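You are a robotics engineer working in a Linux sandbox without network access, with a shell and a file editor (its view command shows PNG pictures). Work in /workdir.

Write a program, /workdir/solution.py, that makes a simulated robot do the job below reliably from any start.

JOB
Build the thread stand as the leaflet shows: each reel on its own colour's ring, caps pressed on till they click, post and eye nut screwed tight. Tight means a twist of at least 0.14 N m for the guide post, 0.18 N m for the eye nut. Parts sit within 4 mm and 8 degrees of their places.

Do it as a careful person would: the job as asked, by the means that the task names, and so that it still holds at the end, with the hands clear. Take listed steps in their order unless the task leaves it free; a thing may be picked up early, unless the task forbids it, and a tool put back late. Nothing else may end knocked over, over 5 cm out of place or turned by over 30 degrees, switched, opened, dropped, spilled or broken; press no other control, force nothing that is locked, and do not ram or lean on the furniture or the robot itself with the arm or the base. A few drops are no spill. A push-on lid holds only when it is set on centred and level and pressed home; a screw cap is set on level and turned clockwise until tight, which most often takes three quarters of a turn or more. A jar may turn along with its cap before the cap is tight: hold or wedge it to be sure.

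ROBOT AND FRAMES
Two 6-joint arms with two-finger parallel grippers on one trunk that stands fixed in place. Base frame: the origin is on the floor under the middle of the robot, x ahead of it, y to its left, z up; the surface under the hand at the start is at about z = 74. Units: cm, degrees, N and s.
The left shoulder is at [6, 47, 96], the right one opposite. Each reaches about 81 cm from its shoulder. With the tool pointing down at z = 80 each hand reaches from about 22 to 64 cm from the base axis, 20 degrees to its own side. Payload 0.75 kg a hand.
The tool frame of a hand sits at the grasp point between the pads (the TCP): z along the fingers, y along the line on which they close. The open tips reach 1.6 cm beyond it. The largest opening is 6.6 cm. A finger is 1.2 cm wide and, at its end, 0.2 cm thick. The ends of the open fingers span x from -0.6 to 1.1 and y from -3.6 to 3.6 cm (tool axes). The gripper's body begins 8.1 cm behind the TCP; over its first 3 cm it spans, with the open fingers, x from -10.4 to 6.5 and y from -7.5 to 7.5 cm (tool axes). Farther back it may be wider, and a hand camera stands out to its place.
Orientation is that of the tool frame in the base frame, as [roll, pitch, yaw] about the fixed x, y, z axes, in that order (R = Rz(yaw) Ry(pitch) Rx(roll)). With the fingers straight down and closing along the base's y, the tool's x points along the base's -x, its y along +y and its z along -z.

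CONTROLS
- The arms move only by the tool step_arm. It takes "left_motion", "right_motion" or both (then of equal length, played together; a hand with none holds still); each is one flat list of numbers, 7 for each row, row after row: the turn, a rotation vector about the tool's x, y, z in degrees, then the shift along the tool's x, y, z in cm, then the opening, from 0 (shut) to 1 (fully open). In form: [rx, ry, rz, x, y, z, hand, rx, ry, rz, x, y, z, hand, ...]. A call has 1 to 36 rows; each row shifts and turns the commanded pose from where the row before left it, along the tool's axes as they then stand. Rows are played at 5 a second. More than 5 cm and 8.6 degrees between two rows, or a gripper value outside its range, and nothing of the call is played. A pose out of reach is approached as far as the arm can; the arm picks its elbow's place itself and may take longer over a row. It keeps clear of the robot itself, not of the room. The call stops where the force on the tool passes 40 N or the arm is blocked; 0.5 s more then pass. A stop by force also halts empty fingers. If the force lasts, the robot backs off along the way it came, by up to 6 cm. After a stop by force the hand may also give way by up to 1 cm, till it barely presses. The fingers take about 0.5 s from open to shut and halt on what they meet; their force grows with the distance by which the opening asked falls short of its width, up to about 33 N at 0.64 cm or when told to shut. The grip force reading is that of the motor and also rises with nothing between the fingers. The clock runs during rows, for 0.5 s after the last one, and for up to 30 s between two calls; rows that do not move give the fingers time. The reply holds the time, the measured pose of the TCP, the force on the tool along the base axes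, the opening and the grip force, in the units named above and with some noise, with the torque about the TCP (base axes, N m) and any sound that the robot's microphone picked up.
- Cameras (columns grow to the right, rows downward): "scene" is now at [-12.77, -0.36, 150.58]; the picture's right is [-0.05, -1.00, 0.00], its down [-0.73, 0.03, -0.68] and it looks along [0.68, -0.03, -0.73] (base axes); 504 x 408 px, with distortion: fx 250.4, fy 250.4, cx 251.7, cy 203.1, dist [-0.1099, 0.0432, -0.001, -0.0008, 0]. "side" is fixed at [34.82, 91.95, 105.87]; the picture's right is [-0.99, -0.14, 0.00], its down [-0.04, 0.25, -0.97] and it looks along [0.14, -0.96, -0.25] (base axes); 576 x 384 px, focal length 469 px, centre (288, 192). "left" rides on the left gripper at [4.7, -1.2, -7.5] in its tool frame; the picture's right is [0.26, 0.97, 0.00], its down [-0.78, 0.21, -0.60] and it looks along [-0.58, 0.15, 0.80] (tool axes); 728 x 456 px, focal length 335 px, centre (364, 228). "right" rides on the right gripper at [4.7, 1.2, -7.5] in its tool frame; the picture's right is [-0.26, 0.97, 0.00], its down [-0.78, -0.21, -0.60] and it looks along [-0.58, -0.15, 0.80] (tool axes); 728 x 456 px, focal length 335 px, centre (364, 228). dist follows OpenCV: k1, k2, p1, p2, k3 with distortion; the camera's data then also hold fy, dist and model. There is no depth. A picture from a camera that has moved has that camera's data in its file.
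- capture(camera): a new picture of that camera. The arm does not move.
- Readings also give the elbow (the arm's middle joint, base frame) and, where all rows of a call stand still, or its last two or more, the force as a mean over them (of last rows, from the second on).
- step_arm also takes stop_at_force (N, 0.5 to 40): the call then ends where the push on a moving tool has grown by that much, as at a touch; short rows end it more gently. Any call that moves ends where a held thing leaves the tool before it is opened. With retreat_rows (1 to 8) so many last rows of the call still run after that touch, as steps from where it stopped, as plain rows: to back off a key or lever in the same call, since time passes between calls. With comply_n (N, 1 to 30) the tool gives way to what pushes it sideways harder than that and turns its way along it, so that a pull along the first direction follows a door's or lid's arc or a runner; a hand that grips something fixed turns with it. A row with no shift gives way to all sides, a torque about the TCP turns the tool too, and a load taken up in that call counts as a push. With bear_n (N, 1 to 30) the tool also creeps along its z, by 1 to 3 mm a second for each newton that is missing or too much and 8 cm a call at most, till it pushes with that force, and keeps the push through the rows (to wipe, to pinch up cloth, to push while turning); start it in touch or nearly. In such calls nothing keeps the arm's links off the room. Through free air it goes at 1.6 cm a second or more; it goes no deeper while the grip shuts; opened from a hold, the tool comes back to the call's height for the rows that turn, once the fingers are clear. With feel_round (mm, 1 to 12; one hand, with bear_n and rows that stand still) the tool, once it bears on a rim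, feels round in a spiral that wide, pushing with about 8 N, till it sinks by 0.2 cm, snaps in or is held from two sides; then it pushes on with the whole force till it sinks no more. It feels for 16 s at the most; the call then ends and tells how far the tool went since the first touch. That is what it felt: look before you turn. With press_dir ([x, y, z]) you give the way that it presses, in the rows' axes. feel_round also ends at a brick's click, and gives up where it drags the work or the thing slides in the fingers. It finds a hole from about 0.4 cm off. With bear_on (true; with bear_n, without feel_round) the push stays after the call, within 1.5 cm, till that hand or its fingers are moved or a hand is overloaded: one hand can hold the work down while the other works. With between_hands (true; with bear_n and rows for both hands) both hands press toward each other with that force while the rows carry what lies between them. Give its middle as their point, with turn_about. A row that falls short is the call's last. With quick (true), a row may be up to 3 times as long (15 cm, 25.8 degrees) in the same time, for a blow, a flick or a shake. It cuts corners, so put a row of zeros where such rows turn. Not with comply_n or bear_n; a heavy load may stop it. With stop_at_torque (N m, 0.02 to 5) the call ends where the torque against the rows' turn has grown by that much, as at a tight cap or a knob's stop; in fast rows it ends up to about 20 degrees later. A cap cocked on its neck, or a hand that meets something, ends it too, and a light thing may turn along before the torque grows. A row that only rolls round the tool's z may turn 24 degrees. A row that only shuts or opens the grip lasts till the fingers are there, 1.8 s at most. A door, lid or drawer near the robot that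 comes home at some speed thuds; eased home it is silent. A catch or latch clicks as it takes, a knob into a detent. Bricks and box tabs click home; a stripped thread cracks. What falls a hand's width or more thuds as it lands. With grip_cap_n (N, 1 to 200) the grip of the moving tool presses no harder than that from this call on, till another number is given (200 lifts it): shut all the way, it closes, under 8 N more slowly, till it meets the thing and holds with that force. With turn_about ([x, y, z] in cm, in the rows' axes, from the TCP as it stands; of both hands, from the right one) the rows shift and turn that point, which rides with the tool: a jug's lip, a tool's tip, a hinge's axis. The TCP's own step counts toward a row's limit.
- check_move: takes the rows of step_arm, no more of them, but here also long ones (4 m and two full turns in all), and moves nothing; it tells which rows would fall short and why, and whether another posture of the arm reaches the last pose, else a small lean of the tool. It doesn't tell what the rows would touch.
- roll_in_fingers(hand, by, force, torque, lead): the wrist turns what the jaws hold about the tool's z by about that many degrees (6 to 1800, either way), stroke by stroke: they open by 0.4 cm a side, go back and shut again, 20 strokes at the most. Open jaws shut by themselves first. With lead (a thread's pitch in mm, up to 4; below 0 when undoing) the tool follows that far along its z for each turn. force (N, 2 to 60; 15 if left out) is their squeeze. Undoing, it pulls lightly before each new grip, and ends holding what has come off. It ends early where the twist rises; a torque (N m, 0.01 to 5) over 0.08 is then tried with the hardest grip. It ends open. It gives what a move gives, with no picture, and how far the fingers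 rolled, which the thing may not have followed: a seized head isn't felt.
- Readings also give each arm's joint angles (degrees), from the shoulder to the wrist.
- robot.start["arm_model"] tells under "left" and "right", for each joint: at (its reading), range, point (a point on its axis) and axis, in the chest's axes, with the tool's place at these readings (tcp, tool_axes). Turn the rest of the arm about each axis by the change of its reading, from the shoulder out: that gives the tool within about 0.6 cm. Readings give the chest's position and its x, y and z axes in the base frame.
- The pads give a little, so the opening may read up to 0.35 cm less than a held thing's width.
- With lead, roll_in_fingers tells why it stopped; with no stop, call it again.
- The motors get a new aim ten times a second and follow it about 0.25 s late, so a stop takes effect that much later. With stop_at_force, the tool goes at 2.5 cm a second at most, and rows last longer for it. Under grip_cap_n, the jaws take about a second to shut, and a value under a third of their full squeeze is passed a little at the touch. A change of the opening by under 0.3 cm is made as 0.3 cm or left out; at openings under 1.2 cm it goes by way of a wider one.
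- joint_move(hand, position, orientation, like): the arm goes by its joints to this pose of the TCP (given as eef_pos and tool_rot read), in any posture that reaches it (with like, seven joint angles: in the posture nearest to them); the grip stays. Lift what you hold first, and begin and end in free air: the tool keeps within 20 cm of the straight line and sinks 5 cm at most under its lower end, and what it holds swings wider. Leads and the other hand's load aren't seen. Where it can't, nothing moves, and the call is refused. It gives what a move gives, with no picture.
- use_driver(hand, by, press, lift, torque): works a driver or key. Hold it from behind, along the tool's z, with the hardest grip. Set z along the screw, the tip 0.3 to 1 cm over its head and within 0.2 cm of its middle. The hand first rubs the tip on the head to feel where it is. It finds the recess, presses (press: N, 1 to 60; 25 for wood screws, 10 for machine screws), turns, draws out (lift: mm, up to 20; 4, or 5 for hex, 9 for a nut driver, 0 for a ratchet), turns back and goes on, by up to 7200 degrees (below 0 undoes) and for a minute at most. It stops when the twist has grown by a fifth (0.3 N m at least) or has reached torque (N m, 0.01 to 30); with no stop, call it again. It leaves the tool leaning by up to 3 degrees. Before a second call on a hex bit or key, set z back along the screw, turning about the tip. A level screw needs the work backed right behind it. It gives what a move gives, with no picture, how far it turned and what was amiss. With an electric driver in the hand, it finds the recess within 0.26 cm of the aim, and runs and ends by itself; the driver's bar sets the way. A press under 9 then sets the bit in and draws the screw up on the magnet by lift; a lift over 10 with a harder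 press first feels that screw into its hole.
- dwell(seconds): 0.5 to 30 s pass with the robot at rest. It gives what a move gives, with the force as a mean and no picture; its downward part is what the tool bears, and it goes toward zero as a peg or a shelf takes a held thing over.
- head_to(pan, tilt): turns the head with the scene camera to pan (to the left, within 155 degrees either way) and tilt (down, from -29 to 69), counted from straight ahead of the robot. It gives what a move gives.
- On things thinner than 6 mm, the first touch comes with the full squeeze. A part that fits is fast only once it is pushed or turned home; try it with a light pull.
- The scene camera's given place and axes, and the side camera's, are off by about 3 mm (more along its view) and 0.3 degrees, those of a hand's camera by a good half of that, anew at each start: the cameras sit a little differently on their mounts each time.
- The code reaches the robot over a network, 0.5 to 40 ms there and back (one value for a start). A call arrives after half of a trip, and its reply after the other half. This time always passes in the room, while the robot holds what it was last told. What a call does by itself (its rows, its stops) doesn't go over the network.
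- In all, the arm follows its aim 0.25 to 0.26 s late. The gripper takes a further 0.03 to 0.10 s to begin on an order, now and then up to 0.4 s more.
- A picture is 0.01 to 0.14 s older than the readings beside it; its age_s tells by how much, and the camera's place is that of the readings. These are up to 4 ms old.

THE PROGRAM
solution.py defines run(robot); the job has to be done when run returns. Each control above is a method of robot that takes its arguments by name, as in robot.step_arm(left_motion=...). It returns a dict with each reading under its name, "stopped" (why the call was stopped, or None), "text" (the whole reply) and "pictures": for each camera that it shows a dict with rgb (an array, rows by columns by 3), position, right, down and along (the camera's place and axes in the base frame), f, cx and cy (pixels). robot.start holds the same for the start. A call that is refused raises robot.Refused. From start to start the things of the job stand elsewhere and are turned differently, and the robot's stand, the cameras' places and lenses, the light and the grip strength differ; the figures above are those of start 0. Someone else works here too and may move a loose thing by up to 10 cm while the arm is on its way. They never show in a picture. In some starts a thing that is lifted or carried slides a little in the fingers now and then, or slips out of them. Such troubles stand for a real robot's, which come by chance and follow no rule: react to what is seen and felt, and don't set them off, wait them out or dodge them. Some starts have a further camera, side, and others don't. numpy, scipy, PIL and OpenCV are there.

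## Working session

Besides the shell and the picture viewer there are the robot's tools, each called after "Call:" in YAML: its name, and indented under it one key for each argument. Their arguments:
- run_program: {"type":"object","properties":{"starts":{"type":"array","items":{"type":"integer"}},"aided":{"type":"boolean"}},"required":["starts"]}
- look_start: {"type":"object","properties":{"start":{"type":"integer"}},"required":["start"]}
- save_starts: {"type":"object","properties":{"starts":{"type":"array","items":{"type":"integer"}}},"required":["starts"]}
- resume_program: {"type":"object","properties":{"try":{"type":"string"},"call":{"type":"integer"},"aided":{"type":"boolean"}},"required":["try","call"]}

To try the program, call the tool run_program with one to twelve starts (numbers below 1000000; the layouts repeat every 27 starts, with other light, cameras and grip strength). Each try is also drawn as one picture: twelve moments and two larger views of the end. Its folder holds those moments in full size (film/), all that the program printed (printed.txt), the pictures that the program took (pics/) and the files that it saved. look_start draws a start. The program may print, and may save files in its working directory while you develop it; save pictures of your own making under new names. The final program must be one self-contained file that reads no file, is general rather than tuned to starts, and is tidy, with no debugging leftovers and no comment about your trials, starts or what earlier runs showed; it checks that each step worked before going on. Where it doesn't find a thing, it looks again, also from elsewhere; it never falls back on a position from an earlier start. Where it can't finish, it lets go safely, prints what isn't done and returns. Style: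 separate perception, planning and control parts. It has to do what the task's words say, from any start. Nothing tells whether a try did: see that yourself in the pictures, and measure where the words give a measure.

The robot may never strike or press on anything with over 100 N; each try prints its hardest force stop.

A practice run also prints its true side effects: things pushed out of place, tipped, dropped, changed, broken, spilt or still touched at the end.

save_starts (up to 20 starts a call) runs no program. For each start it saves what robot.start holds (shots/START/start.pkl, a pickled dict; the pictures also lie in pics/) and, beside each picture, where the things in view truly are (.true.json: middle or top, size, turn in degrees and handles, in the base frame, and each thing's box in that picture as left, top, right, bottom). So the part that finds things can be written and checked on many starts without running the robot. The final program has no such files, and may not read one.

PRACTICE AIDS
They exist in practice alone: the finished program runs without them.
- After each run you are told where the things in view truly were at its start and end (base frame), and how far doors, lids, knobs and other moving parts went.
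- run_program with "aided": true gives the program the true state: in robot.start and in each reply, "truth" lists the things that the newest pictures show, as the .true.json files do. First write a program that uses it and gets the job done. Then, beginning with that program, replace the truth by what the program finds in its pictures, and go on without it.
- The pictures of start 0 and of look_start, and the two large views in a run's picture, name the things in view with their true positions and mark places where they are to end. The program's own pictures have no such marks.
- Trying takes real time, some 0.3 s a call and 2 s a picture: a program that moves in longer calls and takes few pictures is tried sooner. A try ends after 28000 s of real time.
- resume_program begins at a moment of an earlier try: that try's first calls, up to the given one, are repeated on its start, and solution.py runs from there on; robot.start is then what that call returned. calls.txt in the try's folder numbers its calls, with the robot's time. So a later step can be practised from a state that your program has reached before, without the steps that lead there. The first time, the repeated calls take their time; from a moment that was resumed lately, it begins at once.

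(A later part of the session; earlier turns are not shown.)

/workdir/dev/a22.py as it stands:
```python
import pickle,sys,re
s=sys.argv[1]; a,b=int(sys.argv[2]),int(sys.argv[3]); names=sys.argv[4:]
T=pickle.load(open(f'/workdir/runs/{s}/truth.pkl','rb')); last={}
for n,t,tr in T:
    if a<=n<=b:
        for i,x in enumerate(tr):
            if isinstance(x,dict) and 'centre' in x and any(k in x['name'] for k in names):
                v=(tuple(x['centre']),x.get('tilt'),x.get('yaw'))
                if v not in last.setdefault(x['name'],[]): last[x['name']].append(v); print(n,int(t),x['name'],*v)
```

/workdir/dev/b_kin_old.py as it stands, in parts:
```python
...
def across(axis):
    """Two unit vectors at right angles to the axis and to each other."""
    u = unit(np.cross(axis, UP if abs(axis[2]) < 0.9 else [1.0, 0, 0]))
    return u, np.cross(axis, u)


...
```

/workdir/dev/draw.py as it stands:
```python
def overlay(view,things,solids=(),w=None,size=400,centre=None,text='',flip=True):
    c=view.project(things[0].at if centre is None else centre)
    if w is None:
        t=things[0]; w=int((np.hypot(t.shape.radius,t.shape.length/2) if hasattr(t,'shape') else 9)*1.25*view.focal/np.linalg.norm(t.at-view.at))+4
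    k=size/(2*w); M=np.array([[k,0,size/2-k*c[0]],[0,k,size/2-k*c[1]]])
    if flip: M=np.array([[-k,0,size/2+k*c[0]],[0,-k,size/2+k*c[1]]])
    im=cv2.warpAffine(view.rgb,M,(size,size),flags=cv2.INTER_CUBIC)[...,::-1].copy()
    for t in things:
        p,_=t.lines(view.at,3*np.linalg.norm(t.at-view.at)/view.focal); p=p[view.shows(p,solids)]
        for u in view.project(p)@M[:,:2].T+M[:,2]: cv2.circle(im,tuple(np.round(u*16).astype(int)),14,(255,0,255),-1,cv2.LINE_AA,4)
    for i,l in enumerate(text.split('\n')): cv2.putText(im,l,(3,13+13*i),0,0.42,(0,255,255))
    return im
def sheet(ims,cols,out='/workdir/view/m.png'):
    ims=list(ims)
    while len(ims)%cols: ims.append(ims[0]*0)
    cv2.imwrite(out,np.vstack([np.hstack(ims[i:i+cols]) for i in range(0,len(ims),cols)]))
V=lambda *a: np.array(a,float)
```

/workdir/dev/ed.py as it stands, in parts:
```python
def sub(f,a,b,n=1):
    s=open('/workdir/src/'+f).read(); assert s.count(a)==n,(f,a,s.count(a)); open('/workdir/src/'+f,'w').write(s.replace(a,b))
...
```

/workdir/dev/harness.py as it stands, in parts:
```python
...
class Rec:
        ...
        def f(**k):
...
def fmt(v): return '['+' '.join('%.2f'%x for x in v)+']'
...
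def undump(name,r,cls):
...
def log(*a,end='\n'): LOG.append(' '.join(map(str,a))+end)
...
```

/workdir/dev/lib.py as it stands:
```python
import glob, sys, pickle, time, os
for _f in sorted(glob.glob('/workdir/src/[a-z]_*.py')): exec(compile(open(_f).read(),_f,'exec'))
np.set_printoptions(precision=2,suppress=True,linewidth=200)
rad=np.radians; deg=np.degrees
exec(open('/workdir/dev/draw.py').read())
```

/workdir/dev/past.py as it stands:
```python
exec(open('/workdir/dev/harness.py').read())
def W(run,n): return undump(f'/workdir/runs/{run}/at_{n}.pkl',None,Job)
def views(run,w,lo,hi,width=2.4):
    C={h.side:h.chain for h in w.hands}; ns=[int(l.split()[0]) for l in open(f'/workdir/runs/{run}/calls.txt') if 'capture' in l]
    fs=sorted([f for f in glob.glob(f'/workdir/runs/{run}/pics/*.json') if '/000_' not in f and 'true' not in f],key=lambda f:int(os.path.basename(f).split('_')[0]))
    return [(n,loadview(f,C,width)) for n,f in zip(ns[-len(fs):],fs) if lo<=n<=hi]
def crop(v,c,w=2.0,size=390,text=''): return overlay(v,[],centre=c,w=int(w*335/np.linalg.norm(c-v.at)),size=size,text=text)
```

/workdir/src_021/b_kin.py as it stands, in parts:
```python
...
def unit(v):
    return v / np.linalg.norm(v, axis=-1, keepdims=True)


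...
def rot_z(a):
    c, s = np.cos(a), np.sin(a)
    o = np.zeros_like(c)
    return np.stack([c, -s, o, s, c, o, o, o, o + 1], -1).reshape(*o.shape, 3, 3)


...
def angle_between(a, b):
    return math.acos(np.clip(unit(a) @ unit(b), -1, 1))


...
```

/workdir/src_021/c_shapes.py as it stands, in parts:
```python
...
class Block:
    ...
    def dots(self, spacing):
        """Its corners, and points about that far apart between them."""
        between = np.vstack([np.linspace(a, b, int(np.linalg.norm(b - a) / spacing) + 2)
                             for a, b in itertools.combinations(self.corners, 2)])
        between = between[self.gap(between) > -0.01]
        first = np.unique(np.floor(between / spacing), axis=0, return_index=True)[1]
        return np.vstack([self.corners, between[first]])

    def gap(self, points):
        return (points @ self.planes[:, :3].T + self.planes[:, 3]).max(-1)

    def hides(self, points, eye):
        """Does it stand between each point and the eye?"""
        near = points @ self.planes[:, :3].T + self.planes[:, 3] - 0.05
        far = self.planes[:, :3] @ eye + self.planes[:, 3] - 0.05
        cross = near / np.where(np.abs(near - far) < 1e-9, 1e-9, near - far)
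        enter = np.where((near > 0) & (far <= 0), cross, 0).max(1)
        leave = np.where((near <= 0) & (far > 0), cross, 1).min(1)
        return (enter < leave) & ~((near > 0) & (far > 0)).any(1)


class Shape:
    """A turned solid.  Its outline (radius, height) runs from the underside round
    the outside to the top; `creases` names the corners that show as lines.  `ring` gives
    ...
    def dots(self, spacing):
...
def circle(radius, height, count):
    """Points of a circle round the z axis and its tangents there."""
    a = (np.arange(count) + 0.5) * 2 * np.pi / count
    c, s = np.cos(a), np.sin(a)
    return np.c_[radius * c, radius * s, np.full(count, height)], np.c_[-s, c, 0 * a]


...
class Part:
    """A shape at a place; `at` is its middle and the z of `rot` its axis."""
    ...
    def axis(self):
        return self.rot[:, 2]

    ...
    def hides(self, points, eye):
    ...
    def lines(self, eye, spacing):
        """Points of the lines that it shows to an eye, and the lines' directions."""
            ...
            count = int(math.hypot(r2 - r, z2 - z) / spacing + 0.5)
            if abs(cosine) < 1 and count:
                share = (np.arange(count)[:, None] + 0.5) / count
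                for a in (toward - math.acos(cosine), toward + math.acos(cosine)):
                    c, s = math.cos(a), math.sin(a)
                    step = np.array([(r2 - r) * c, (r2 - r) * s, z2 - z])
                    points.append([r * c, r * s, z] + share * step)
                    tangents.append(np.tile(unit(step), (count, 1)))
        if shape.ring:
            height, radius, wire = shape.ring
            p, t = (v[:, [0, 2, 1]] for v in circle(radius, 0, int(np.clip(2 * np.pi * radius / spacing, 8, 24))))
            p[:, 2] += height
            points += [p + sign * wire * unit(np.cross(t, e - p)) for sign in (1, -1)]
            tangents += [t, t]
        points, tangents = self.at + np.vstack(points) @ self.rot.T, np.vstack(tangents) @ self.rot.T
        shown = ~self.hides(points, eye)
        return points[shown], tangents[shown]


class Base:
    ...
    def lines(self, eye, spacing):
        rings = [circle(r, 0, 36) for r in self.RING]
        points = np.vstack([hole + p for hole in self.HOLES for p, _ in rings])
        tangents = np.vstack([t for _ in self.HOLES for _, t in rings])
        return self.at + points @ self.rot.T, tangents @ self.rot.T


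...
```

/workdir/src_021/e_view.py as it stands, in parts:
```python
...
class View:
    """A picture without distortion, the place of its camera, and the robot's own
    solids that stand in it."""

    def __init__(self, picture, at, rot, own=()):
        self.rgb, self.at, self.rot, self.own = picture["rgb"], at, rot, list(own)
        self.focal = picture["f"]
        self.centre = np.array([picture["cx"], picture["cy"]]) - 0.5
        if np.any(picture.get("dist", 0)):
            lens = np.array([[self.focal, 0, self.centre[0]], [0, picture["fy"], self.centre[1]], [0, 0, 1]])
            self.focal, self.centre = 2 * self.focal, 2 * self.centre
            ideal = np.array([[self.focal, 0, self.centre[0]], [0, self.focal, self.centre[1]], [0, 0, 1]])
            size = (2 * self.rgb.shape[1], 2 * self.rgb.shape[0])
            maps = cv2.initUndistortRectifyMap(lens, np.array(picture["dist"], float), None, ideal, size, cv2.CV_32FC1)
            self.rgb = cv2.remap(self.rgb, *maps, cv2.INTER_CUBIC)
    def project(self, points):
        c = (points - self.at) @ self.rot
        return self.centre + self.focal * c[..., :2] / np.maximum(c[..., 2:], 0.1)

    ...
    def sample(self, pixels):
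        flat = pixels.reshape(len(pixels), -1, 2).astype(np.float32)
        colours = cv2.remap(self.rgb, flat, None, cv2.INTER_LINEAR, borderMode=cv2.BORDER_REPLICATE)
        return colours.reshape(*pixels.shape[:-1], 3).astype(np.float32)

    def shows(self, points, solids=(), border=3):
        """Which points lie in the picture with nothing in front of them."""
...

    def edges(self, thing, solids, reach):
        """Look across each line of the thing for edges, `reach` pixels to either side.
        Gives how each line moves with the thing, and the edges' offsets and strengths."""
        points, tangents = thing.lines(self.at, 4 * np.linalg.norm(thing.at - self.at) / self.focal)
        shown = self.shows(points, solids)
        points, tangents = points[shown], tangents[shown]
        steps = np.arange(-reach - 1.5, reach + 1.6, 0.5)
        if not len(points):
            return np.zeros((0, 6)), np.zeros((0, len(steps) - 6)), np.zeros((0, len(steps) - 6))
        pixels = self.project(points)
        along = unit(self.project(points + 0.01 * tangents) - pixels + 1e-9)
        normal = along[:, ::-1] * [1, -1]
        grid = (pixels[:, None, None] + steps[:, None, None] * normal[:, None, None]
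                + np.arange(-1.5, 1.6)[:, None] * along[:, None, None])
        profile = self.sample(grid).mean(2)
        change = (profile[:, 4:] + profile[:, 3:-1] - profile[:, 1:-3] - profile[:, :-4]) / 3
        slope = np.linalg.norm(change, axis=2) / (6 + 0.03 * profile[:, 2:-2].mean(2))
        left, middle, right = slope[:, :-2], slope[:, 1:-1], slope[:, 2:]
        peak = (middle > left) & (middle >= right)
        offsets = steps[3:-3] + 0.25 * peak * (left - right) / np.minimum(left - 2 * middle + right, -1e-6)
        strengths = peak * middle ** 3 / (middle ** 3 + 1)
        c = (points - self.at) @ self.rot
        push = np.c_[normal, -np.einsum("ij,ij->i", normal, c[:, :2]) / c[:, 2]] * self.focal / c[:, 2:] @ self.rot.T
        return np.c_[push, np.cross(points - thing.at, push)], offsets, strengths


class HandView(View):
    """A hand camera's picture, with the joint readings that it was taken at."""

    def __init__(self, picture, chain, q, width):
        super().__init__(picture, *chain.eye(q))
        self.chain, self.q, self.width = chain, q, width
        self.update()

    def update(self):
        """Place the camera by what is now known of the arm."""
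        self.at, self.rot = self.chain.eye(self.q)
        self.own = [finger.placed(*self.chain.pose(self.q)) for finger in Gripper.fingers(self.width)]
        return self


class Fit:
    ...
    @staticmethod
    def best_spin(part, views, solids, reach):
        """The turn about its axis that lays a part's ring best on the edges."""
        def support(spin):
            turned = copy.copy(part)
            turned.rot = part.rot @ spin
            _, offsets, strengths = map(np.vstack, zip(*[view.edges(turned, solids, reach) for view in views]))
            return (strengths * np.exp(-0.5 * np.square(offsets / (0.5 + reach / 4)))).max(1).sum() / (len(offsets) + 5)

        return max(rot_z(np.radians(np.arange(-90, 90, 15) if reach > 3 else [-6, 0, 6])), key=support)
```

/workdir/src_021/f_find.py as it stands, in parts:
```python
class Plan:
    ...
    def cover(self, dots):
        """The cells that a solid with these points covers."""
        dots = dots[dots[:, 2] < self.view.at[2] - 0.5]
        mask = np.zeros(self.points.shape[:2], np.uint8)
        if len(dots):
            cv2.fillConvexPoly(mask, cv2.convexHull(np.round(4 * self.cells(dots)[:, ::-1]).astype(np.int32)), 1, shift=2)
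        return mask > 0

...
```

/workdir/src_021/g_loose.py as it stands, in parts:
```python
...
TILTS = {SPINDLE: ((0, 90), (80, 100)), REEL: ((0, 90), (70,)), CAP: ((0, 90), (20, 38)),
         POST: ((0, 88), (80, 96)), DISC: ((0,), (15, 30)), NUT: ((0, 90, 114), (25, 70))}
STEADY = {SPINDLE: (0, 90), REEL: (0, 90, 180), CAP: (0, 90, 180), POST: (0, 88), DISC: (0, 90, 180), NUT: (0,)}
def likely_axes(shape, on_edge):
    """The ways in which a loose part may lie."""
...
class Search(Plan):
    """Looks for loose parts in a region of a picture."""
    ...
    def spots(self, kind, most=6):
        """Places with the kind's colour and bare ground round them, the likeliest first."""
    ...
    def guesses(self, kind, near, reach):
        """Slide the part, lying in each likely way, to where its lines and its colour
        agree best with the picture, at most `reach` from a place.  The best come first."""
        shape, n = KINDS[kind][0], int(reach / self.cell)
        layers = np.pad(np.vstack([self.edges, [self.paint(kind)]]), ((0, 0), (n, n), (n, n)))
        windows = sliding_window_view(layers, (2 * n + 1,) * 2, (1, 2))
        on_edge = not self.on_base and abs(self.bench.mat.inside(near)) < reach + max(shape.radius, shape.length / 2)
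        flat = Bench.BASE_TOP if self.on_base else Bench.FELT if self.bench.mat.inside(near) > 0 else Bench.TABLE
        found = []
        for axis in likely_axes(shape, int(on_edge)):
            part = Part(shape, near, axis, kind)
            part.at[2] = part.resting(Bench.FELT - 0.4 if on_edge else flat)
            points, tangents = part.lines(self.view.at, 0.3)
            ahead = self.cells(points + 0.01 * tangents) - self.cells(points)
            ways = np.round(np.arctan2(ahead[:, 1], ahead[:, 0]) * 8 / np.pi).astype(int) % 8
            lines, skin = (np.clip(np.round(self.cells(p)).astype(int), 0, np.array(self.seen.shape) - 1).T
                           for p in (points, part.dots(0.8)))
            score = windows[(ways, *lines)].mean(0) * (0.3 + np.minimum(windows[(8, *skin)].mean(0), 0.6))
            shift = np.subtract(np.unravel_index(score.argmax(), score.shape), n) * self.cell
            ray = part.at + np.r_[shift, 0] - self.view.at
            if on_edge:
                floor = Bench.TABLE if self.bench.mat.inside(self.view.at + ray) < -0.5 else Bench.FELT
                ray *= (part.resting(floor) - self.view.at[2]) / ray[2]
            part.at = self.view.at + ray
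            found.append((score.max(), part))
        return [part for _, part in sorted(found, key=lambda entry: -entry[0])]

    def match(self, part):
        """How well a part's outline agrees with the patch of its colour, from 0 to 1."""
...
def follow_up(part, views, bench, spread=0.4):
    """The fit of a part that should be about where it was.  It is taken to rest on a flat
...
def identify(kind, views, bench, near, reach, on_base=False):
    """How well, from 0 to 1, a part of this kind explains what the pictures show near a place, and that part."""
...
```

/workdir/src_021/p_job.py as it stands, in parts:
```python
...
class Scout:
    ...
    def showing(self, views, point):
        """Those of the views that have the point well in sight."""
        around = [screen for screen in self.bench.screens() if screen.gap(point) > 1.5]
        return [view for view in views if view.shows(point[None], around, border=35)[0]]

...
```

View /workdir/view/m.png

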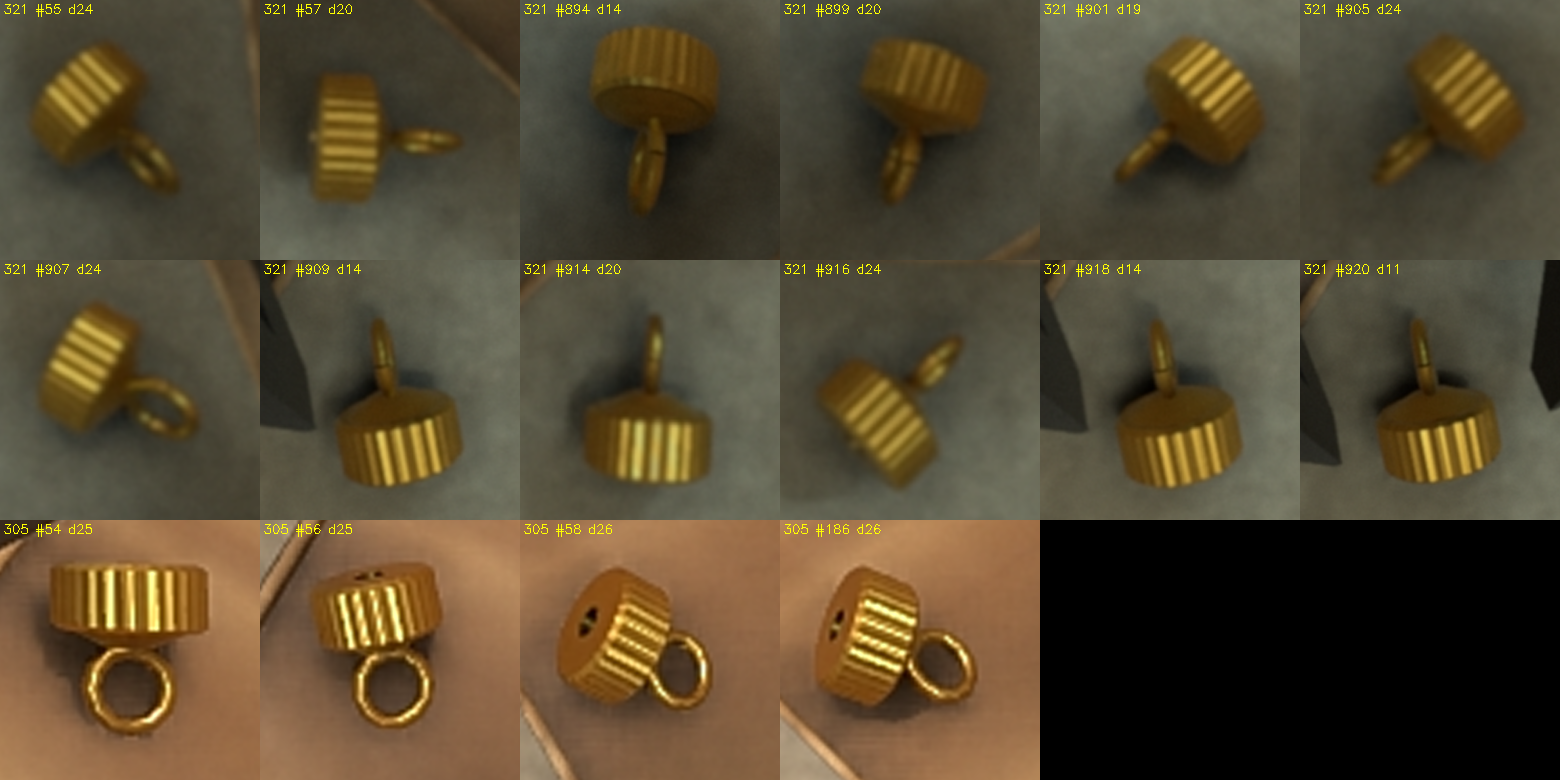

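```bash
cd /workdir; cat > dev/a24.py <<'E'
exec(open('/workdir/dev/past.py').read())
ims=[]
for run,rng,c,ax in (('021_start321',[(55,57),(120,123),(194,196),(899,901),(905,907)],V(50,-39,76.3),V(-.6,-.8,0)),('021_start305',[(52,54),(56,58),(183,186)],V(54.6,-34.7,74.9),None)):
    w=undump(f'/workdir/runs/{run}/surveyed.pkl',None,Job); B=w.bench; B.loose=[p for p in B.loose if p.kind!='nut']
    for lo,hi in rng:
        vs=[v for n,v in views(run,w,lo,hi,6.6) if isinstance(v,HandView)]; sh=w.showing(vs,c)
        print(run,lo,len(vs),len(sh),[[ (round(float(a),2),b[:2].round(1).tolist()) for a,b in Search(v,B,c[:2],(14,14),0.25).spots('nut',3)] for v in vs])
        if not sh: continue
        t=time.time(); sc,p=identify('nut',sh,B,np.r_[c[:2],76.1],1.8); f=follow_up(p,sh,B,0.2); S=[Search(v,B,c[:2],(6,6),0.1) for v in sh]
        print('   score %.2f'%sc,fmt(p.at),fmt(p.axis),'support %.2f/%d'%(f.support,f.count),'match',[round(float(s.match(p)),2) for s in S],'tone',[fmt(np.median(s.tone[s.cover(p.dots(0.4))],0)) for s in S],'%.1fs'%(time.time()-t))
        for v in sh: ims.append(overlay(v,[p],size=260,text='%s %d %.2f'%(run[-3:],lo,sc)))
sheet(ims,6)
E
OMP_NUM_THREADS=1 python dev/a24.py
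```

```text
021_start321 55 2 2 [[(0.56, [50.4, -38.4]), (0.18, [62.1, -39.5]), (0.14, [44.0, -42.6])], [(0.44, [50.3, -38.5])]]
   score 0.41 [49.92 -38.82 76.23] [-0.73 -0.68 -0.03] support 0.42/191 match [1.0, 0.99] tone ['[-0.28 0.19 -0.60]', '[-0.22 0.19 -0.54]'] 13.6s
021_start321 120 2 0 [[(0.48, [50.8, -38.3]), (0.13, [62.0, -47.7]), (0.12, [62.5, -39.6])], []]
021_start321 194 2 1 [[], [(0.76, [50.6, -38.5]), (0.17, [61.1, -39.8])]]
   score 0.50 [50.18 -38.93 76.03] [-0.32 -0.82 -0.48] support 0.50/83 match [0.99] tone ['[-0.46 0.21 -0.66]'] 5.1s
021_start321 899 2 2 [[(0.74, [50.5, -38.6])], [(0.64, [50.6, -38.4]), (0.2, [37.7, -43.0]), (0.16, [45.8, -42.7])]]
   score 0.42 [50.00 -38.98 76.31] [-0.74 -0.68 -0.02] support 0.43/218 match [0.99, 0.99] tone ['[-0.41 0.25 -0.69]', '[-0.31 0.21 -0.61]'] 14.1s
021_start321 905 2 2 [[(0.62, [50.5, -38.5])], [(0.55, [50.5, -38.6]), (0.13, [62.4, -39.4])]]
   score 0.45 [50.01 -38.99 76.31] [-0.73 -0.69 -0.04] support 0.45/157 match [1.0, 1.0] tone ['[-0.38 0.22 -0.58]', '[-0.27 0.18 -0.56]'] 14.1s
021_start305 52 2 1 [[(0.52, [54.6, -33.3])], [(0.46, [54.2, -34.4]), (0.17, [66.4, -39.1]), (0.16, [60.3, -39.7])]]
   score 0.60 [54.63 -34.66 74.84] [-0.61 -0.59 -0.52] support 0.66/68 match [0.92] tone ['[-0.71 0.21 -0.62]'] 4.9s
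021_start305 56 2 2 [[(0.56, [54.6, -34.4]), (0.16, [51.1, -42.6])], [(0.62, [54.7, -34.0]), (0.12, [66.4, -47.9])]]
   score 0.36 [54.75 -34.48 75.56] [0.00 0.00 1.00] support 0.47/219 match [0.79, 0.8] tone ['[-0.62 0.20 -0.60]', '[-0.62 0.22 -0.70]'] 15.6s
021_start305 183 2 1 [[(0.16, [42.8, -44.3])], [(0.51, [54.3, -33.9]), (0.14, [66.4, -40.7]), (0.14, [67.2, -31.9])]]
   score 0.69 [54.60 -34.65 74.85] [-0.61 -0.59 -0.52] support 0.74/79 match [0.93] tone ['[-0.62 0.22 -0.61]'] 5.0s
```

```bash
cd /workdir; for s in 280 319; do grep -B9 -A9 "Setback: the left hand doesn" runs/021_start$s/log.txt | cut -c1-220; echo; done; for s in 291 305 321; do grep -B3 -A7 "Setback: the \(cap\|post\) wasn" runs/021_start$s/log.txt | cut -c1-200; echo; done; grep -h "surveyed" runs/021*/log.txt | tr '\n' ' '; grep -c "trim failed" runs/021*/log.txt
```

```text
    seen spindle in the blue ring 0.68/100 [-0.11 0.08 0.05] 1.1
#285 t648 take spindle left [56.67 21.48 79.31] [0.00 0.00 1.00] lean 6 pitch 6 hold [0.26 0.00 0.25]
    held [0.40 0.04 0.23] 3 w 1.3
#297 t667 enter spindle in the silver ring lean 3
    #309 t687 hover r -0.04 t 0.02 z 0.22 | peck r -0.08 t -0.03 z -0.02 | end r -0.08 t -0.03 z -0.02 False 
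    #316 t694 hover r 0.11 t 0.04 z 0.50 | peck r -0.01 t 0.06 z -0.04 | end r -0.01 t 0.06 z -0.04 False 
    #322 t700 hover r 0.15 t -0.00 z 0.28 | peck r -0.05 t -0.00 z -0.26 | bear r -0.03 t -0.02 z -1.59 Fz 15      in hand #332 t709 moved [0.01 0.00 -0.23] 1.8 deg
 | end r 0.00 t -0.03 z -1.11 False 
    #336 t713 hover r 0.11 t -0.03 z 0.61 | peck r -0.05 t -0.05 z -0.31 | bear r -0.06 t -0.04 z -1.43 Fz 14 | end r -0.01 t -0.07 z -0.89 False 
!!! Setback: the left hand doesn't reach there.
#351 t726 recover [('left', 1.3, 'spindle'), ('right', 2.42, None)]
#354 t730 set_down [48.18 24.00 79.26] [-0.01 -0.02 1.00] lean 0
      TRUTH #355 spindle [47.6, 24.1, 81.6] 1
    left [('spindle', [48.0, 23.9, 79.3], 0)]
    seen spindle in the silver ring 0.15/100 [-0.01 0.05 -0.31] 2.6
#367 t757 take spindle left [48.01 23.89 79.33] [0.00 -0.00 1.00] lean 11 pitch 12 hold [0.17 0.00 0.27]
      in hand #378 t774 moved [0.01 0.06 -0.16] 1.1 deg
    held [0.14 0.06 0.18] 11 w 1.3
#378 t774 enter spindle in the silver ring lean 11

#156 t375 enter spindle in the blue ring lean 16
      trim failed #169 t397
      trim failed #182 t413
      trim failed #195 t430
    #204 t441 hover r -0.06 t 0.07 z 0.29 | peck r -0.09 t -0.00 z -0.10 | end r -0.09 t -0.00 z -0.10 False 
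    #215 t455 hover r 0.12 t 0.02 z 0.46 | peck r 0.00 t -0.00 z -0.03 | end r 0.00 t -0.00 z -0.03 False 
      trim failed #229 t473
    #236 t481 hover r 0.24 t 0.09 z 0.54 | peck r 0.18 t 0.07 z 0.09 | end r 0.18 t 0.07 z 0.09 False 
    #246 t493 hover r -0.07 t -0.15 z 0.45 | peck r -0.28 t -0.04 z -0.36 | bear r -0.32 t -0.02 z -1.44 Fz 11 | end r -0.03 t -0.02 z -0.87 False 
!!! Setback: the left hand doesn't reach there.
#259 t506 recover [('left', 1.29, 'spindle'), ('right', 4.26, None)]
#262 t509 set_down [37.11 12.94 79.26] [-0.02 0.03 1.00] lean 12
      TRUTH #263 spindle [37.1, 12.5, 82.0] 2
    left [('spindle', [37.2, 12.9, 79.3], 0)]
    seen spindle in the blue ring 0.12/118 [-0.04 0.02 0.20] 2.1
#274 t528 take spindle left [51.62 26.44 79.27] [0.00 0.00 1.00] lean 24 pitch 24 hold [0.00 0.00 0.32]
    held [0.04 -0.06 0.25] 22 w 1.29
#285 t546 enter spindle in the blue ring lean 22
    #291 t556 hover r 0.11 t 0.02 z 0.51 | peck r -0.14 t -0.00 z -0.44 | bear r -0.26 t -0.01 z -1.47 Fz 13 | end r 0.00 t -0.01 z -1.47 True 

#458 t797 take cap left [43.79 28.33 75.16] [0.02 0.71 0.71] lean 33 pitch 12 hold [0.45 0.00 1.59]
      TRUTH #459 reel cap [46.4, 32.3, 74.6] 0
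      follow_up cap 0.14/82 [0.09 0.49 -0.12]
!!! Setback: the cap wasn't where it had been.
#460 t807 recover [('left', 4.03, None), ('right', 4.03, None)]
      TRUTH #461 reel cap [48.6, 35.5, 74.6] 0
#467 t816 study [43.79 28.33 75.00] 2 + [('cap', [48.3, 35.3, 74.5], 0)] - [] missing []
#467 t816 take cap left [48.30 35.30 74.55] [-0.00 -0.00 1.00] lean 11 pitch 12 hold [0.42 0.00 1.43]
    held [0.46 0.01 1.41] 11 w 2.37
#477 t838 enter cap on the silver reel lean 11
    #485 t853 hover r -0.01 t 0.04 z 0.38 | peck r -0.18 t 0.03 z -0.57   #492 step_arm None ['heard: snap']

#572 t1578 take cap right [45.32 -29.55 75.71] [-0.00 0.00 1.00] lean 0 pitch 0 hold [0.35 0.00 1.27]
      TRUTH #573 reel cap [46.4, -26.7, 75.7] 0
      follow_up cap 0.12/86 [0.24 0.35 -0.05]
!!! Setback: the cap wasn't where it had been.
#574 t1590 recover [('left', 4.19, None), ('right', 3.95, None)]
      TRUTH #575 reel cap [47.1, -24.4, 75.7] 0
#581 t1599 study [45.32 -29.55 76.10] 2 + [('cap', [46.9, -24.0, 75.7], 0)] - [] missing []
#581 t1599 take cap right [46.89 -24.01 75.66] [-0.00 -0.00 1.00] lean 0 pitch 0 hold [0.35 0.00 1.27]
      in hand #592 t1627 moved [-0.00 0.00 -0.03] 5.4 deg
    held [0.42 0.00 1.17] -5 w 2.44
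#592 t1627 enter cap on the blue reel lean 5

    seen cap on the green reel 0.82/94 [-0.01 0.04 0.18] 0.0
#704 t1893 take post right [51.56 -21.36 82.66] [0.00 0.00 1.00] lean 0 pitch 0 hold [0.35 0.00 5.00]
      follow_up post 0.38/146 [-0.05 0.09 -0.02]
!!! Setback: the post wasn't where it had been.
#707 t1905 recover [('left', 4.0, None), ('right', 3.96, None)]
#710 t1908 study [51.56 -21.36 76.10] 0 + [] - [] missing ['post']
#718 t1929 study [75.09 -39.08 76.10] 2 + [] - [] missing ['post']
#718 t1929 study [49.58 -20.18 76.10] 0 + [] - [] missing ['post']
#723 t1945 study [34.63 -16.90 76.10] 2 + [] - [] missing ['post']
#727 t1959 study [37.13 -5.00 79.29] 2 + [] - [] missing ['post']
#731 t1972 study [41.50 0.00 76.10] 2 + [] - [] missing ['post']

#76 t225 surveyed #85 t353 surveyed #84 t258 surveyed #75 t240 surveyed #74 t262 surveyed #80 t319 surveyed #186 t988 surveyed #71 t230 surveyed #196 t1137 surveyed runs/021_start271/log.txt:1
runs/021_start280/log.txt:2
runs/021_start286/log.txt:10
runs/021_start291/log.txt:2
runs/021_start299/log.txt:0
runs/021_start303/log.txt:4
runs/021_start305/log.txt:1
runs/021_start319/log.txt:9
runs/021_start321/log.txt:1
```

```bash
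cd /workdir; python dev/a22.py 021_start319 243 262 spindle | tail -12; python dev/a22.py 021_start280 320 352 spindle | tail -22 | tr '\n' ';'; echo; cat > dev/a25.py <<'E'
exec(open('/workdir/dev/lib.py').read())
from PIL import Image
import re
for run in sorted(glob.glob('/workdir/runs/02[01]_*')):
    out=[]
    for side in SIDES:
        fs=sorted(glob.glob(run+'/pics/*_%s.png'%side))[2::6]; b=[];s=[];nz=[]
        for f in fs:
            im=np.array(Image.open(f).convert('RGB')).astype(np.float32); g=im.mean(2); b.append(np.median(g))
            m=lambda x:np.hypot(*np.gradient(x))
            fine=m(g); coarse=m(cv2.GaussianBlur(g,(0,0),2)); k=coarse>np.percentile(coarse,98); s.append(np.percentile(fine[k],80)/np.percentile(coarse[k],80)); nz.append(np.median(np.abs(cv2.Laplacian(g,-1)))/3)
        out.append('%s b%3.0f sharp%.2f noise%.1f'%(side[0],np.median(b),np.median(s),np.median(nz)))
    L=open(run+'/log.txt').read()
    sup={k:np.median([float(x) for x in re.findall(r'seen [^\n]*?%s[^\n]*? (\d\.\d\d)/'%k,L)] or [0]) for k in('spindle','reel ','cap on','post','disc','nut')}
    print(run[-8:],*out,' '.join('%s %.2f'%(k[:3],v) for k,v in sup.items()))
E
python dev/a25.py
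```

```text
247 494 spindle (40.4, -5.9, 82.0) 0 -135.0
248 496 spindle (40.4, -5.9, 81.7) 0 -134.0
249 496 spindle (40.3, -5.8, 81.3) 1 -135.0
250 497 spindle (40.4, -5.9, 81.0) 1 -135.0
252 499 spindle (40.3, -5.8, 81.0) 1 -134.0
253 500 spindle (40.3, -5.8, 81.0) 1 -135.0
255 502 spindle (40.4, -5.9, 81.0) 0 -135.0
256 503 spindle (40.4, -5.9, 81.5) 1 -134.0
258 504 spindle (40.4, -5.9, 81.5) 0 -134.0
259 506 spindle (40.4, -5.9, 83.0) 0 -135.0
260 507 spindle (40.5, -6.1, 83.7) 0 -134.0
261 508 spindle (40.5, -6.0, 85.9) 1 -134.0
320 699 spindle (46.5, -9.6, 81.0) 0 -140.0;322 700 spindle (36.1, -4.2, 82.6) 1 -117.0;323 702 spindle (36.0, -4.1, 82.0) 1 -117.0;324 703 spindle (36.1, -4.2, 81.9) 2 -117.0;325 704 spindle (36.0, -4.0, 81.0) 0 -117.0;326 704 spindle (36.0, -4.0, 81.0) 1 -117.0;327 705 spindle (36.0, -4.1, 81.0) 0 -117.0;329 707 spindle (36.0, -4.1, 80.9) 0 -117.0;331 709 spindle (36.0, -4.1, 81.2) 1 -117.0;333 710 spindle (36.1, -4.1, 81.2) 1 -117.0;334 712 spindle (36.0, -4.0, 83.0) 1 -117.0;335 713 spindle (36.1, -4.2, 82.9) 1 -117.0;337 714 spindle (36.1, -4.1, 82.0) 2 -117.0;338 715 spindle (36.2, -4.1, 81.7) 2 -117.0;339 716 spindle (36.1, -4.1, 81.4) 2 -117.0;340 717 spindle (36.1, -4.1, 81.0) 2 -117.0;344 721 spindle (36.1, -4.1, 81.0) 1 -117.0;346 722 spindle (36.0, -4.1, 81.5) 0 -117.0;348 723 spindle (36.0, -4.0, 81.1) 1 -117.0;349 725 spindle (36.0, -3.9, 82.9) 1 -117.0;350 726 spindle (36.3, -4.3, 82.9) 1 -117.0;352 727 spindle (36.3, -4.5, 83.6) 2 -117.0;
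start271 l b 75 sharp3.06 noise1.6 r b103 sharp2.15 noise0.8 spi 0.82 ree 0.00 cap 0.00 pos 0.00 dis 0.00 nut 0.00
start279 l b 92 sharp2.38 noise0.9 r b109 sharp2.31 noise1.5 spi 0.78 ree 0.00 cap 0.85 pos 0.64 dis 0.71 nut 0.68
start280 l b 73 sharp2.10 noise1.3 r b 96 sharp2.90 noise0.6 spi 0.72 ree 0.00 cap 0.77 pos 0.64 dis 0.81 nut 0.72
start281 l b 76 sharp2.01 noise0.7 r b 87 sharp2.19 noise1.1 spi 0.72 ree 0.00 cap 0.76 pos 0.62 dis 0.60 nut 0.67
start285 l b103 sharp2.43 noise1.4 r b118 sharp2.57 noise0.7 spi 0.79 ree 0.00 cap 0.79 pos 0.68 dis 0.75 nut 0.74
start286 l b120 sharp2.64 noise0.8 r b125 sharp2.44 noise1.3 spi 0.00 ree 0.00 cap 0.00 pos 0.00 dis 0.00 nut 0.00
start287 l b 84 sharp2.90 noise1.0 r b 80 sharp2.95 noise1.6 spi 0.82 ree 0.00 cap 0.85 pos 0.69 dis 0.79 nut 0.73
start291 l b 75 sharp1.97 noise0.6 r b 86 sharp2.50 noise1.0 spi 0.72 ree 0.00 cap 0.82 pos 0.65 dis 0.76 nut 0.23
start295 l b 58 sharp3.18 noise0.7 r b 89 sharp2.93 noise1.7 spi 0.82 ree 0.00 cap 0.84 pos 0.63 dis 0.79 nut 0.71
start271 l b 89 sharp3.02 noise1.6 r b 93 sharp2.11 noise0.8 spi 0.81 ree 0.00 cap 0.85 pos 0.62 dis 0.71 nut 0.64
start280 l b 72 sharp2.08 noise1.3 r b 89 sharp2.89 noise0.6 spi 0.68 ree 0.00 cap 0.81 pos 0.67 dis 0.78 nut 0.71
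start286 l b 83 sharp2.50 noise0.7 r b113 sharp2.36 noise1.2 spi 0.80 ree 0.00 cap 0.81 pos 0.71 dis 0.79 nut 0.73
start291 l b 82 sharp1.98 noise0.6 r b 94 sharp2.51 noise1.0 spi 0.72 ree 0.00 cap 0.83 pos 0.67 dis 0.77 nut 0.70
start299 l b102 sharp2.64 noise1.7 r b 97 sharp3.18 noise1.0 spi 0.82 ree 0.00 cap 0.84 pos 0.69 dis 0.82 nut 0.73
start303 l b 88 sharp2.43 noise1.1 r b 90 sharp2.87 noise0.6 spi 0.81 ree 0.00 cap 0.84 pos 0.00 dis 0.00 nut 0.00
start305 l b103 sharp2.36 noise0.9 r b105 sharp2.87 noise0.7 spi 0.77 ree 0.00 cap 0.85 pos 0.69 dis 0.80 nut 0.76
start319 l b 92 sharp2.57 noise0.8 r b100 sharp3.15 noise1.4 spi 0.79 ree 0.00 cap 0.85 pos 0.74 dis 0.83 nut 0.72
start321 l b 84 sharp2.23 noise1.7 r b 69 sharp1.80 noise0.6 spi 0.76 ree 0.00 cap 0.79 pos 0.51 dis 0.59 nut 0.00
```

```bash
cd /workdir; cat > dev/a26.py <<'E'
# collect survey views with the parts as surveyed
exec(open('/workdir/dev/past.py').read())
def cases(kind):
    for run in sorted(glob.glob('/workdir/runs/02[01]_*')):
        run=os.path.basename(run)
        if not os.path.exists(f'/workdir/runs/{run}/surveyed.pkl'): continue
        n=pickle.loads(pickle.dumps(0)); L=open(f'/workdir/runs/{run}/log.txt').read().split('\n')
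        w=undump(f'/workdir/runs/{run}/surveyed.pkl',None,Job); end=int([l for l in L if 'surveyed' in l][0].split()[0][1:])
        st=[int(l.split()[0][1:]) for l in L if ' study ' in l and int(l.split()[0][1:])<=end]
        vs=views(run,w,st[0]-4,end,6.6); ps=[p for p in w.bench.loose if p.kind==kind]
        if run=='021_start321' and kind=='nut': ps=[Part(NUT,[50,-39,76.3],[-.74,-.68,0],'nut')]
        for p in ps:
            lo=0
            for hi in st:
                g=[v for n,v in vs if lo<n<=hi and isinstance(v,HandView)][-2:]; lo=hi
                g=[v for v in w.showing(g,p.at) if np.linalg.norm(v.at-p.at)<31]
                if g: yield run,hi,w,p,g
if __name__=='__main__' and len(sys.argv)>1:
    kind=sys.argv[1]; k,m=int(sys.argv[2]),int(sys.argv[3]); bad=0
    for i,(run,n,w,p,g) in enumerate(cases(kind)):
        if i%m!=k: continue
        B=w.bench; keep=B.loose; B.loose=[x for x in keep if np.linalg.norm(x.at-p.at)>1]
        sp=[(a,b) for v in g for a,b in Search(v,B,p.at[:2],(14,14),0.25).spots(kind,3) if np.linalg.norm((b-p.at)[:2])<3]
        if not sp: print(run,n,'no spot'); B.loose=keep; continue
        t=time.process_time(); sc,x=identify(kind,g,B,max(sp,key=lambda s:s[0])[1],1.8); B.loose=keep
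        a=deg(angle_between(x.axis,p.axis)); a=min(a,180-a) if p.shape is REEL else a
        print(run,n,len(g),'tilt %d'%deg(math.acos(p.axis[2])),'score %.2f err %.2f %d  %.1fs'%(sc,np.linalg.norm(x.at-p.at),a,time.process_time()-t),'' if sc>0.45 and a<15 else 'WRONG' if sc>0.45 else 'MISS',flush=True)
E
(OMP_NUM_THREADS=1 python dev/a26.py nut 0 2 > /tmp/a0.txt 2>&1 &); OMP_NUM_THREADS=1 python dev/a26.py nut 1 2 > /tmp/a1.txt 2>&1; sleep 8; sort /tmp/a0.txt /tmp/a1.txt
```

```text
020_start271 54 2 tilt 88 score 0.52 err 0.00 0  13.6s 
020_start271 58 2 tilt 88 score 0.59 err 0.09 3  12.3s 
020_start279 54 1 tilt 99 score 0.59 err 0.23 8  4.7s 
020_start279 84 2 tilt 99 score 0.54 err 0.17 12  12.8s 
020_start280 64 2 tilt 110 score 0.65 err 0.00 0  12.8s 
020_start281 52 1 tilt 121 score 0.34 err 0.78 121  4.6s MISS
020_start281 56 2 tilt 121 score 0.36 err 0.87 54  12.5s MISS
020_start285 54 1 tilt 91 score 0.64 err 0.00 0  5.7s 
020_start286 52 1 tilt 91 score 0.72 err 0.07 2  4.4s 
020_start286 56 2 tilt 91 score 0.58 err 0.01 0  15.6s 
020_start287 52 2 tilt 0 score 0.72 err 0.05 0  12.8s 
020_start287 56 2 tilt 0 score 0.74 err 0.00 0  12.7s 
020_start291 53 2 tilt 90 score 0.56 err 0.00 0  12.0s 
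020_start291 57 1 tilt 90 score 0.55 err 0.08 2  3.8s 
020_start295 60 1 tilt 81 score 0.56 err 0.13 0  3.9s 
020_start295 64 2 tilt 81 score 0.55 err 0.00 0  11.5s 
020_start295 69 1 tilt 81 score 0.53 err 0.09 1  3.9s 
021_start271 53 2 tilt 89 score 0.53 err 0.00 0  11.6s 
021_start280 72 2 tilt 69 score 0.67 err 0.00 0  11.6s 
021_start286 52 1 tilt 90 score 0.66 err 0.07 0  3.9s 
021_start286 56 1 tilt 90 score 0.57 err 0.00 0  4.0s 
021_start291 53 2 tilt 91 score 0.54 err 0.01 0  12.8s 
021_start291 57 1 tilt 91 score 0.57 err 0.06 2  3.9s 
021_start299 60 2 tilt 89 score 0.73 err 0.01 0  12.7s 
021_start299 64 2 tilt 89 score 0.70 err 0.10 4  12.6s 
021_start303 67 1 tilt 89 score 0.61 err 0.10 1  4.0s 
021_start303 71 2 tilt 89 score 0.60 err 0.01 0  13.4s 
021_start305 186 1 tilt 121 score 0.69 err 0.00 0  3.9s 
021_start305 54 1 tilt 121 score 0.59 err 0.04 0  3.9s 
021_start305 58 2 tilt 121 score 0.43 err 0.87 50  11.9s MISS
021_start319 57 2 tilt 88 score 0.68 err 0.01 0  12.0s 
021_start319 61 1 tilt 88 score 0.71 err 0.07 1  3.9s 
021_start321 160 1 tilt 90 score 0.17 err 0.45 113  4.0s MISS
021_start321 57 2 tilt 90 score 0.41 err 0.20 1  11.6s MISS
```

```bash
cd /workdir; cat dev/ed.py; cat > /tmp/e1.py <<'E'
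exec(open('/workdir/dev/ed.py').read())
sub('e_view','''    solids that stand in it."""

''','''    solids that stand in it."""

    sharpness = 1.0

''')
sub('e_view','/ (6 + 0.03 * profile[:, 2:-2].mean(2))','/ (4 + 0.045 * profile[:, 2:-2].mean(2)) / self.sharpness')
sub('e_view','''        self.chain, self.q, self.width = chain, q, width
''','''        self.chain, self.q, self.width = chain, q, width
        grey = self.rgb.mean(2, np.float32)
        fine, coarse = (np.hypot(*np.gradient(image)) for image in (grey, cv2.GaussianBlur(grey, (0, 0), 2)))
        bold = coarse >= np.percentile(coarse, 98)
        self.sharpness = np.clip(np.percentile(fine[bold], 80) / (2.8 * np.percentile(coarse[bold], 80) + 0.01), 0.6, 1.1)
''')
sub('e_view','''        def support(spin):
            turned = copy.copy(part)
            turned.rot = part.rot @ spin
            _, offsets, strengths = map(np.vstack, zip(*[view.edges(turned, solids, reach) for view in views]))
            return (strengths * np.exp(-0.5 * np.square(offsets / (0.5 + reach / 4)))).max(1).sum() / (len(offsets) + 5)

        return max(rot_z(np.radians(np.arange(-90, 90, 15) if reach > 3 else [-6, 0, 6])), key=support)
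''','''        spins = rot_z(np.radians(np.arange(-90, 90, 15) if reach > 3 else [-6, 0, 6]))
        total, count = np.zeros(len(spins)), 5
        for view in views:
            rings = [part.ring_lines(view.at, 4 * np.linalg.norm(part.at - view.at) / view.focal, spin) for spin in spins]
            points, tangents = map(np.vstack, zip(*rings))
            shown = view.shows(points, solids) & ~part.hides(points, view.at, ring=False)
            offsets, strengths, _ = view.across(points, tangents, reach)
            near = (strengths * np.exp(-0.5 * np.square(offsets / (0.5 + reach / 4)))).max(1)
            total += (near * shown).reshape(len(spins), -1).sum(1)
            count += shown.reshape(len(spins), -1).sum(1)
        return spins[(total / count).argmax()]
''')
sub('e_view','def best_spin(part, views, solids, reach):','def best_spin(part, views, solids, reach):')
s=open('/workdir/src/e_view.py').read()
a=s.index('    def edges(self, thing'); b=s.index('class HandView')
s=s[:a]+'''    def across(self, points, tangents, reach):
        """Look across lines for edges, `reach` pixels to either side of each point.  Gives
        the edges' offsets and strengths, and the directions in which they are counted."""
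        steps = np.arange(-reach - 1.5, reach + 1.6, 0.5)
        if not len(points):
            return np.zeros((0, len(steps) - 6)), np.zeros((0, len(steps) - 6)), np.zeros((0, 2))
        pixels = self.project(points)
        along = unit(self.project(points + 0.01 * tangents) - pixels + 1e-9)
        normal = along[:, ::-1] * [1, -1]
        profile = self.sample(pixels[:, None, None] + steps[:, None, None] * normal[:, None, None]
                              + np.arange(-1.5, 1.6)[:, None] * along[:, None, None]).mean(2)
        change = (profile[:, 4:] + profile[:, 3:-1] - profile[:, 1:-3] - profile[:, :-4]) / 3
        slope = np.linalg.norm(change, axis=2) / (4 + 0.045 * profile[:, 2:-2].mean(2)) / self.sharpness
        left, middle, right = slope[:, :-2], slope[:, 1:-1], slope[:, 2:]
        peak = (middle > left) & (middle >= right)
        offsets = steps[3:-3] + 0.25 * peak * (left - right) / np.minimum(left - 2 * middle + right, -1e-6)
        return offsets, peak * middle ** 3 / (middle ** 3 + 1), normal

    def edges(self, thing, solids, reach):
        """How each point of a thing's lines moves with it, and the offsets and strengths of the edges near it."""
        points, tangents = thing.lines(self.at, 4 * np.linalg.norm(thing.at - self.at) / self.focal)
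        shown = self.shows(points, solids)
        points = points[shown]
        offsets, strengths, normal = self.across(points, tangents[shown], reach)
        c = (points - self.at) @ self.rot
        push = np.c_[normal, -np.einsum("ij,ij->i", normal, c[:, :2]) / c[:, 2]] * self.focal / c[:, 2:] @ self.rot.T
        return np.c_[push, np.cross(points - thing.at, push)], offsets, strengths


'''+s[b:]
open('/workdir/src/e_view.py','w').write(s)
sub('c_shapes','''    def gap(self, points):
        x, y, z = np.moveaxis((points - self.at) @ self.rot, -1, 0)
        gap = self.shape.gap(np.hypot(x, y), z)
        if self.shape.ring:''','''    def gap(self, points, ring=True):
        x, y, z = ((points - self.at) @ self.rot).T
        gap = self.shape.gap(np.hypot(x, y), z)
        if ring and self.shape.ring:''')
sub('c_shapes','''    def hides(self, points, eye):
        rays = unit(eye - points)
        reach = math.hypot(self.shape.radius, self.shape.length / 2)
        nearest = np.einsum("ij,ij->i", self.at - points, rays)
        travel = np.maximum(nearest - reach, 0.1)
        hidden = np.zeros(len(points), bool)
        for least in np.geomspace(0.1, reach / 4, 16):
            gap = self.gap(points + travel[:, None] * rays)
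            hidden |= gap < -0.015
            travel += np.maximum(gap, least)
        return hidden
''','''    def hides(self, points, eye, ring=True):
        rays = unit(eye - points)
        reach = math.hypot(self.shape.radius, self.shape.length / 2)
        nearest = np.einsum("ij,ij->i", self.at - points, rays)
        hidden = np.zeros(len(points), bool)
        close = np.square(self.at - points).sum(1) - np.maximum(nearest, 0) ** 2 < reach ** 2
        if close.any():
            points, rays, travel = points[close], rays[close], np.maximum(nearest[close] - reach, 0.1)
            for least in 0.1 * (reach / 0.4) ** (np.arange(16) / 15):
                gap = self.gap(points + travel[:, None] * rays, ring)
                hidden[close] |= gap < -0.015
                travel += np.maximum(gap, least)
        return hidden

    def ring_lines(self, eye, spacing, spin=np.eye(3)):
        """Points of the outlines of its ring, with the part spun about its axis, and their directions."""
        height, radius, wire = self.shape.ring
        p, t = (v[:, [0, 2, 1]] @ (self.rot @ spin).T for v in circle(radius, 0, int(np.clip(2 * np.pi * radius / spacing, 8, 24))))
        p += self.at + height * self.axis
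        aside = wire * unit(np.cross(t, eye - p))
        return np.vstack([p + aside, p - aside]), np.vstack([t, t])
''')
sub('c_shapes','''        if shape.ring:
            height, radius, wire = shape.ring
            p, t = (v[:, [0, 2, 1]] for v in circle(radius, 0, int(np.clip(2 * np.pi * radius / spacing, 8, 24))))
            p[:, 2] += height
            points += [p + sign * wire * unit(np.cross(t, e - p)) for sign in (1, -1)]
            tangents += [t, t]
        points, tangents = self.at + np.vstack(points) @ self.rot.T, np.vstack(tangents) @ self.rot.T
''','''        points, tangents = self.at + np.vstack(points) @ self.rot.T, np.vstack(tangents) @ self.rot.T
        if shape.ring:
            points, tangents = map(np.vstack, zip((points, tangents), self.ring_lines(eye, spacing)))
''')
sub('g_loose','NUT: ((0, 90, 114), (25, 70))','NUT: ((0, 90, 115), (25, 70))')
sub('g_loose','''        for axis in likely_axes(shape, int(on_edge)):
            part = Part(shape, near, axis, kind)
''','''        for axis, spin in itertools.product(likely_axes(shape, int(on_edge)), (0, np.pi / 2) if shape.ring else (0,)):
            part = Part(shape, near, axis, kind)
            part.rot = part.rot @ rot_z(spin)
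''')
E
python /tmp/e1.py; grep -n "\.gap(" src/*.py | grep -v "def gap" | cut -c1-170
```

```text
def sub(f,a,b,n=1):
    s=open('/workdir/src/'+f).read(); assert s.count(a)==n,(f,a,s.count(a)); open('/workdir/src/'+f,'w').write(s.replace(a,b))
def cut(f,a,b,new):
    s=open('/workdir/src/'+f).read(); i=s.index(a); j=s.index(b,i) if b else len(s); open('/workdir/src/'+f,'w').write(s[:i]+new+s[j:])
src/c_shapes.py:29:        between = between[self.gap(between) > -0.01]
src/c_shapes.py:140:        return np.linalg.norm(self.at - other.at) < 1.5 * core or other.gap(self.dots(1.0)).min() < -0.4
src/c_shapes.py:148:        gap = self.shape.gap(np.hypot(x, y), z)
src/c_shapes.py:161:            gap = self.gap(points + travel[:, None] * rays)
src/h_plan.py:27:            under = solid.gap(np.dstack([xy, top])) < 0.01
src/i_grasp.py:36:            if (deep < 0.5 or abs(axis[0]) > 0.5) and min(b.gap(part.dots(1.0)).min() for b in Gripper.BODY) > 1:
src/p_job.py:97:        room, screens = self.airspace(), [s for s in self.bench.screens() if s.gap(place) > 0.3]
src/p_job.py:118:        around = [screen for screen in self.bench.screens() if screen.gap(point) > 1.5]
src/p_job.py:146:            if fresh and bench.base.inside(at) < 0 and self.showing(views, at) and all(p.gap(at) > 0.2 for p in bench.loose):
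src/p_job.py:178:            if all(sheet.gap(at) > 0 for sheet in bench.leaflet):
src/p_job.py:183:                     if kind is None or kind in bench.missing() and all(part.gap(at) > 1.0 for part in bench.loose)]Traceback (most recent call last):
  File "/tmp/e1.py", line 2, in <module>
    sub('e_view','''    solids that stand in it."""
    ~~~^^^^^^^^^^^^^^^^^^^^^^^^^^^^^^^^^^^^^^^^^^^^
    
    
    ...<3 lines>...
    
    
    ''')
    ^^^^
  File "<string>", line 2, in sub
FileNotFoundError: [Errno 2] No such file or directory: '/workdir/src/e_view'
```

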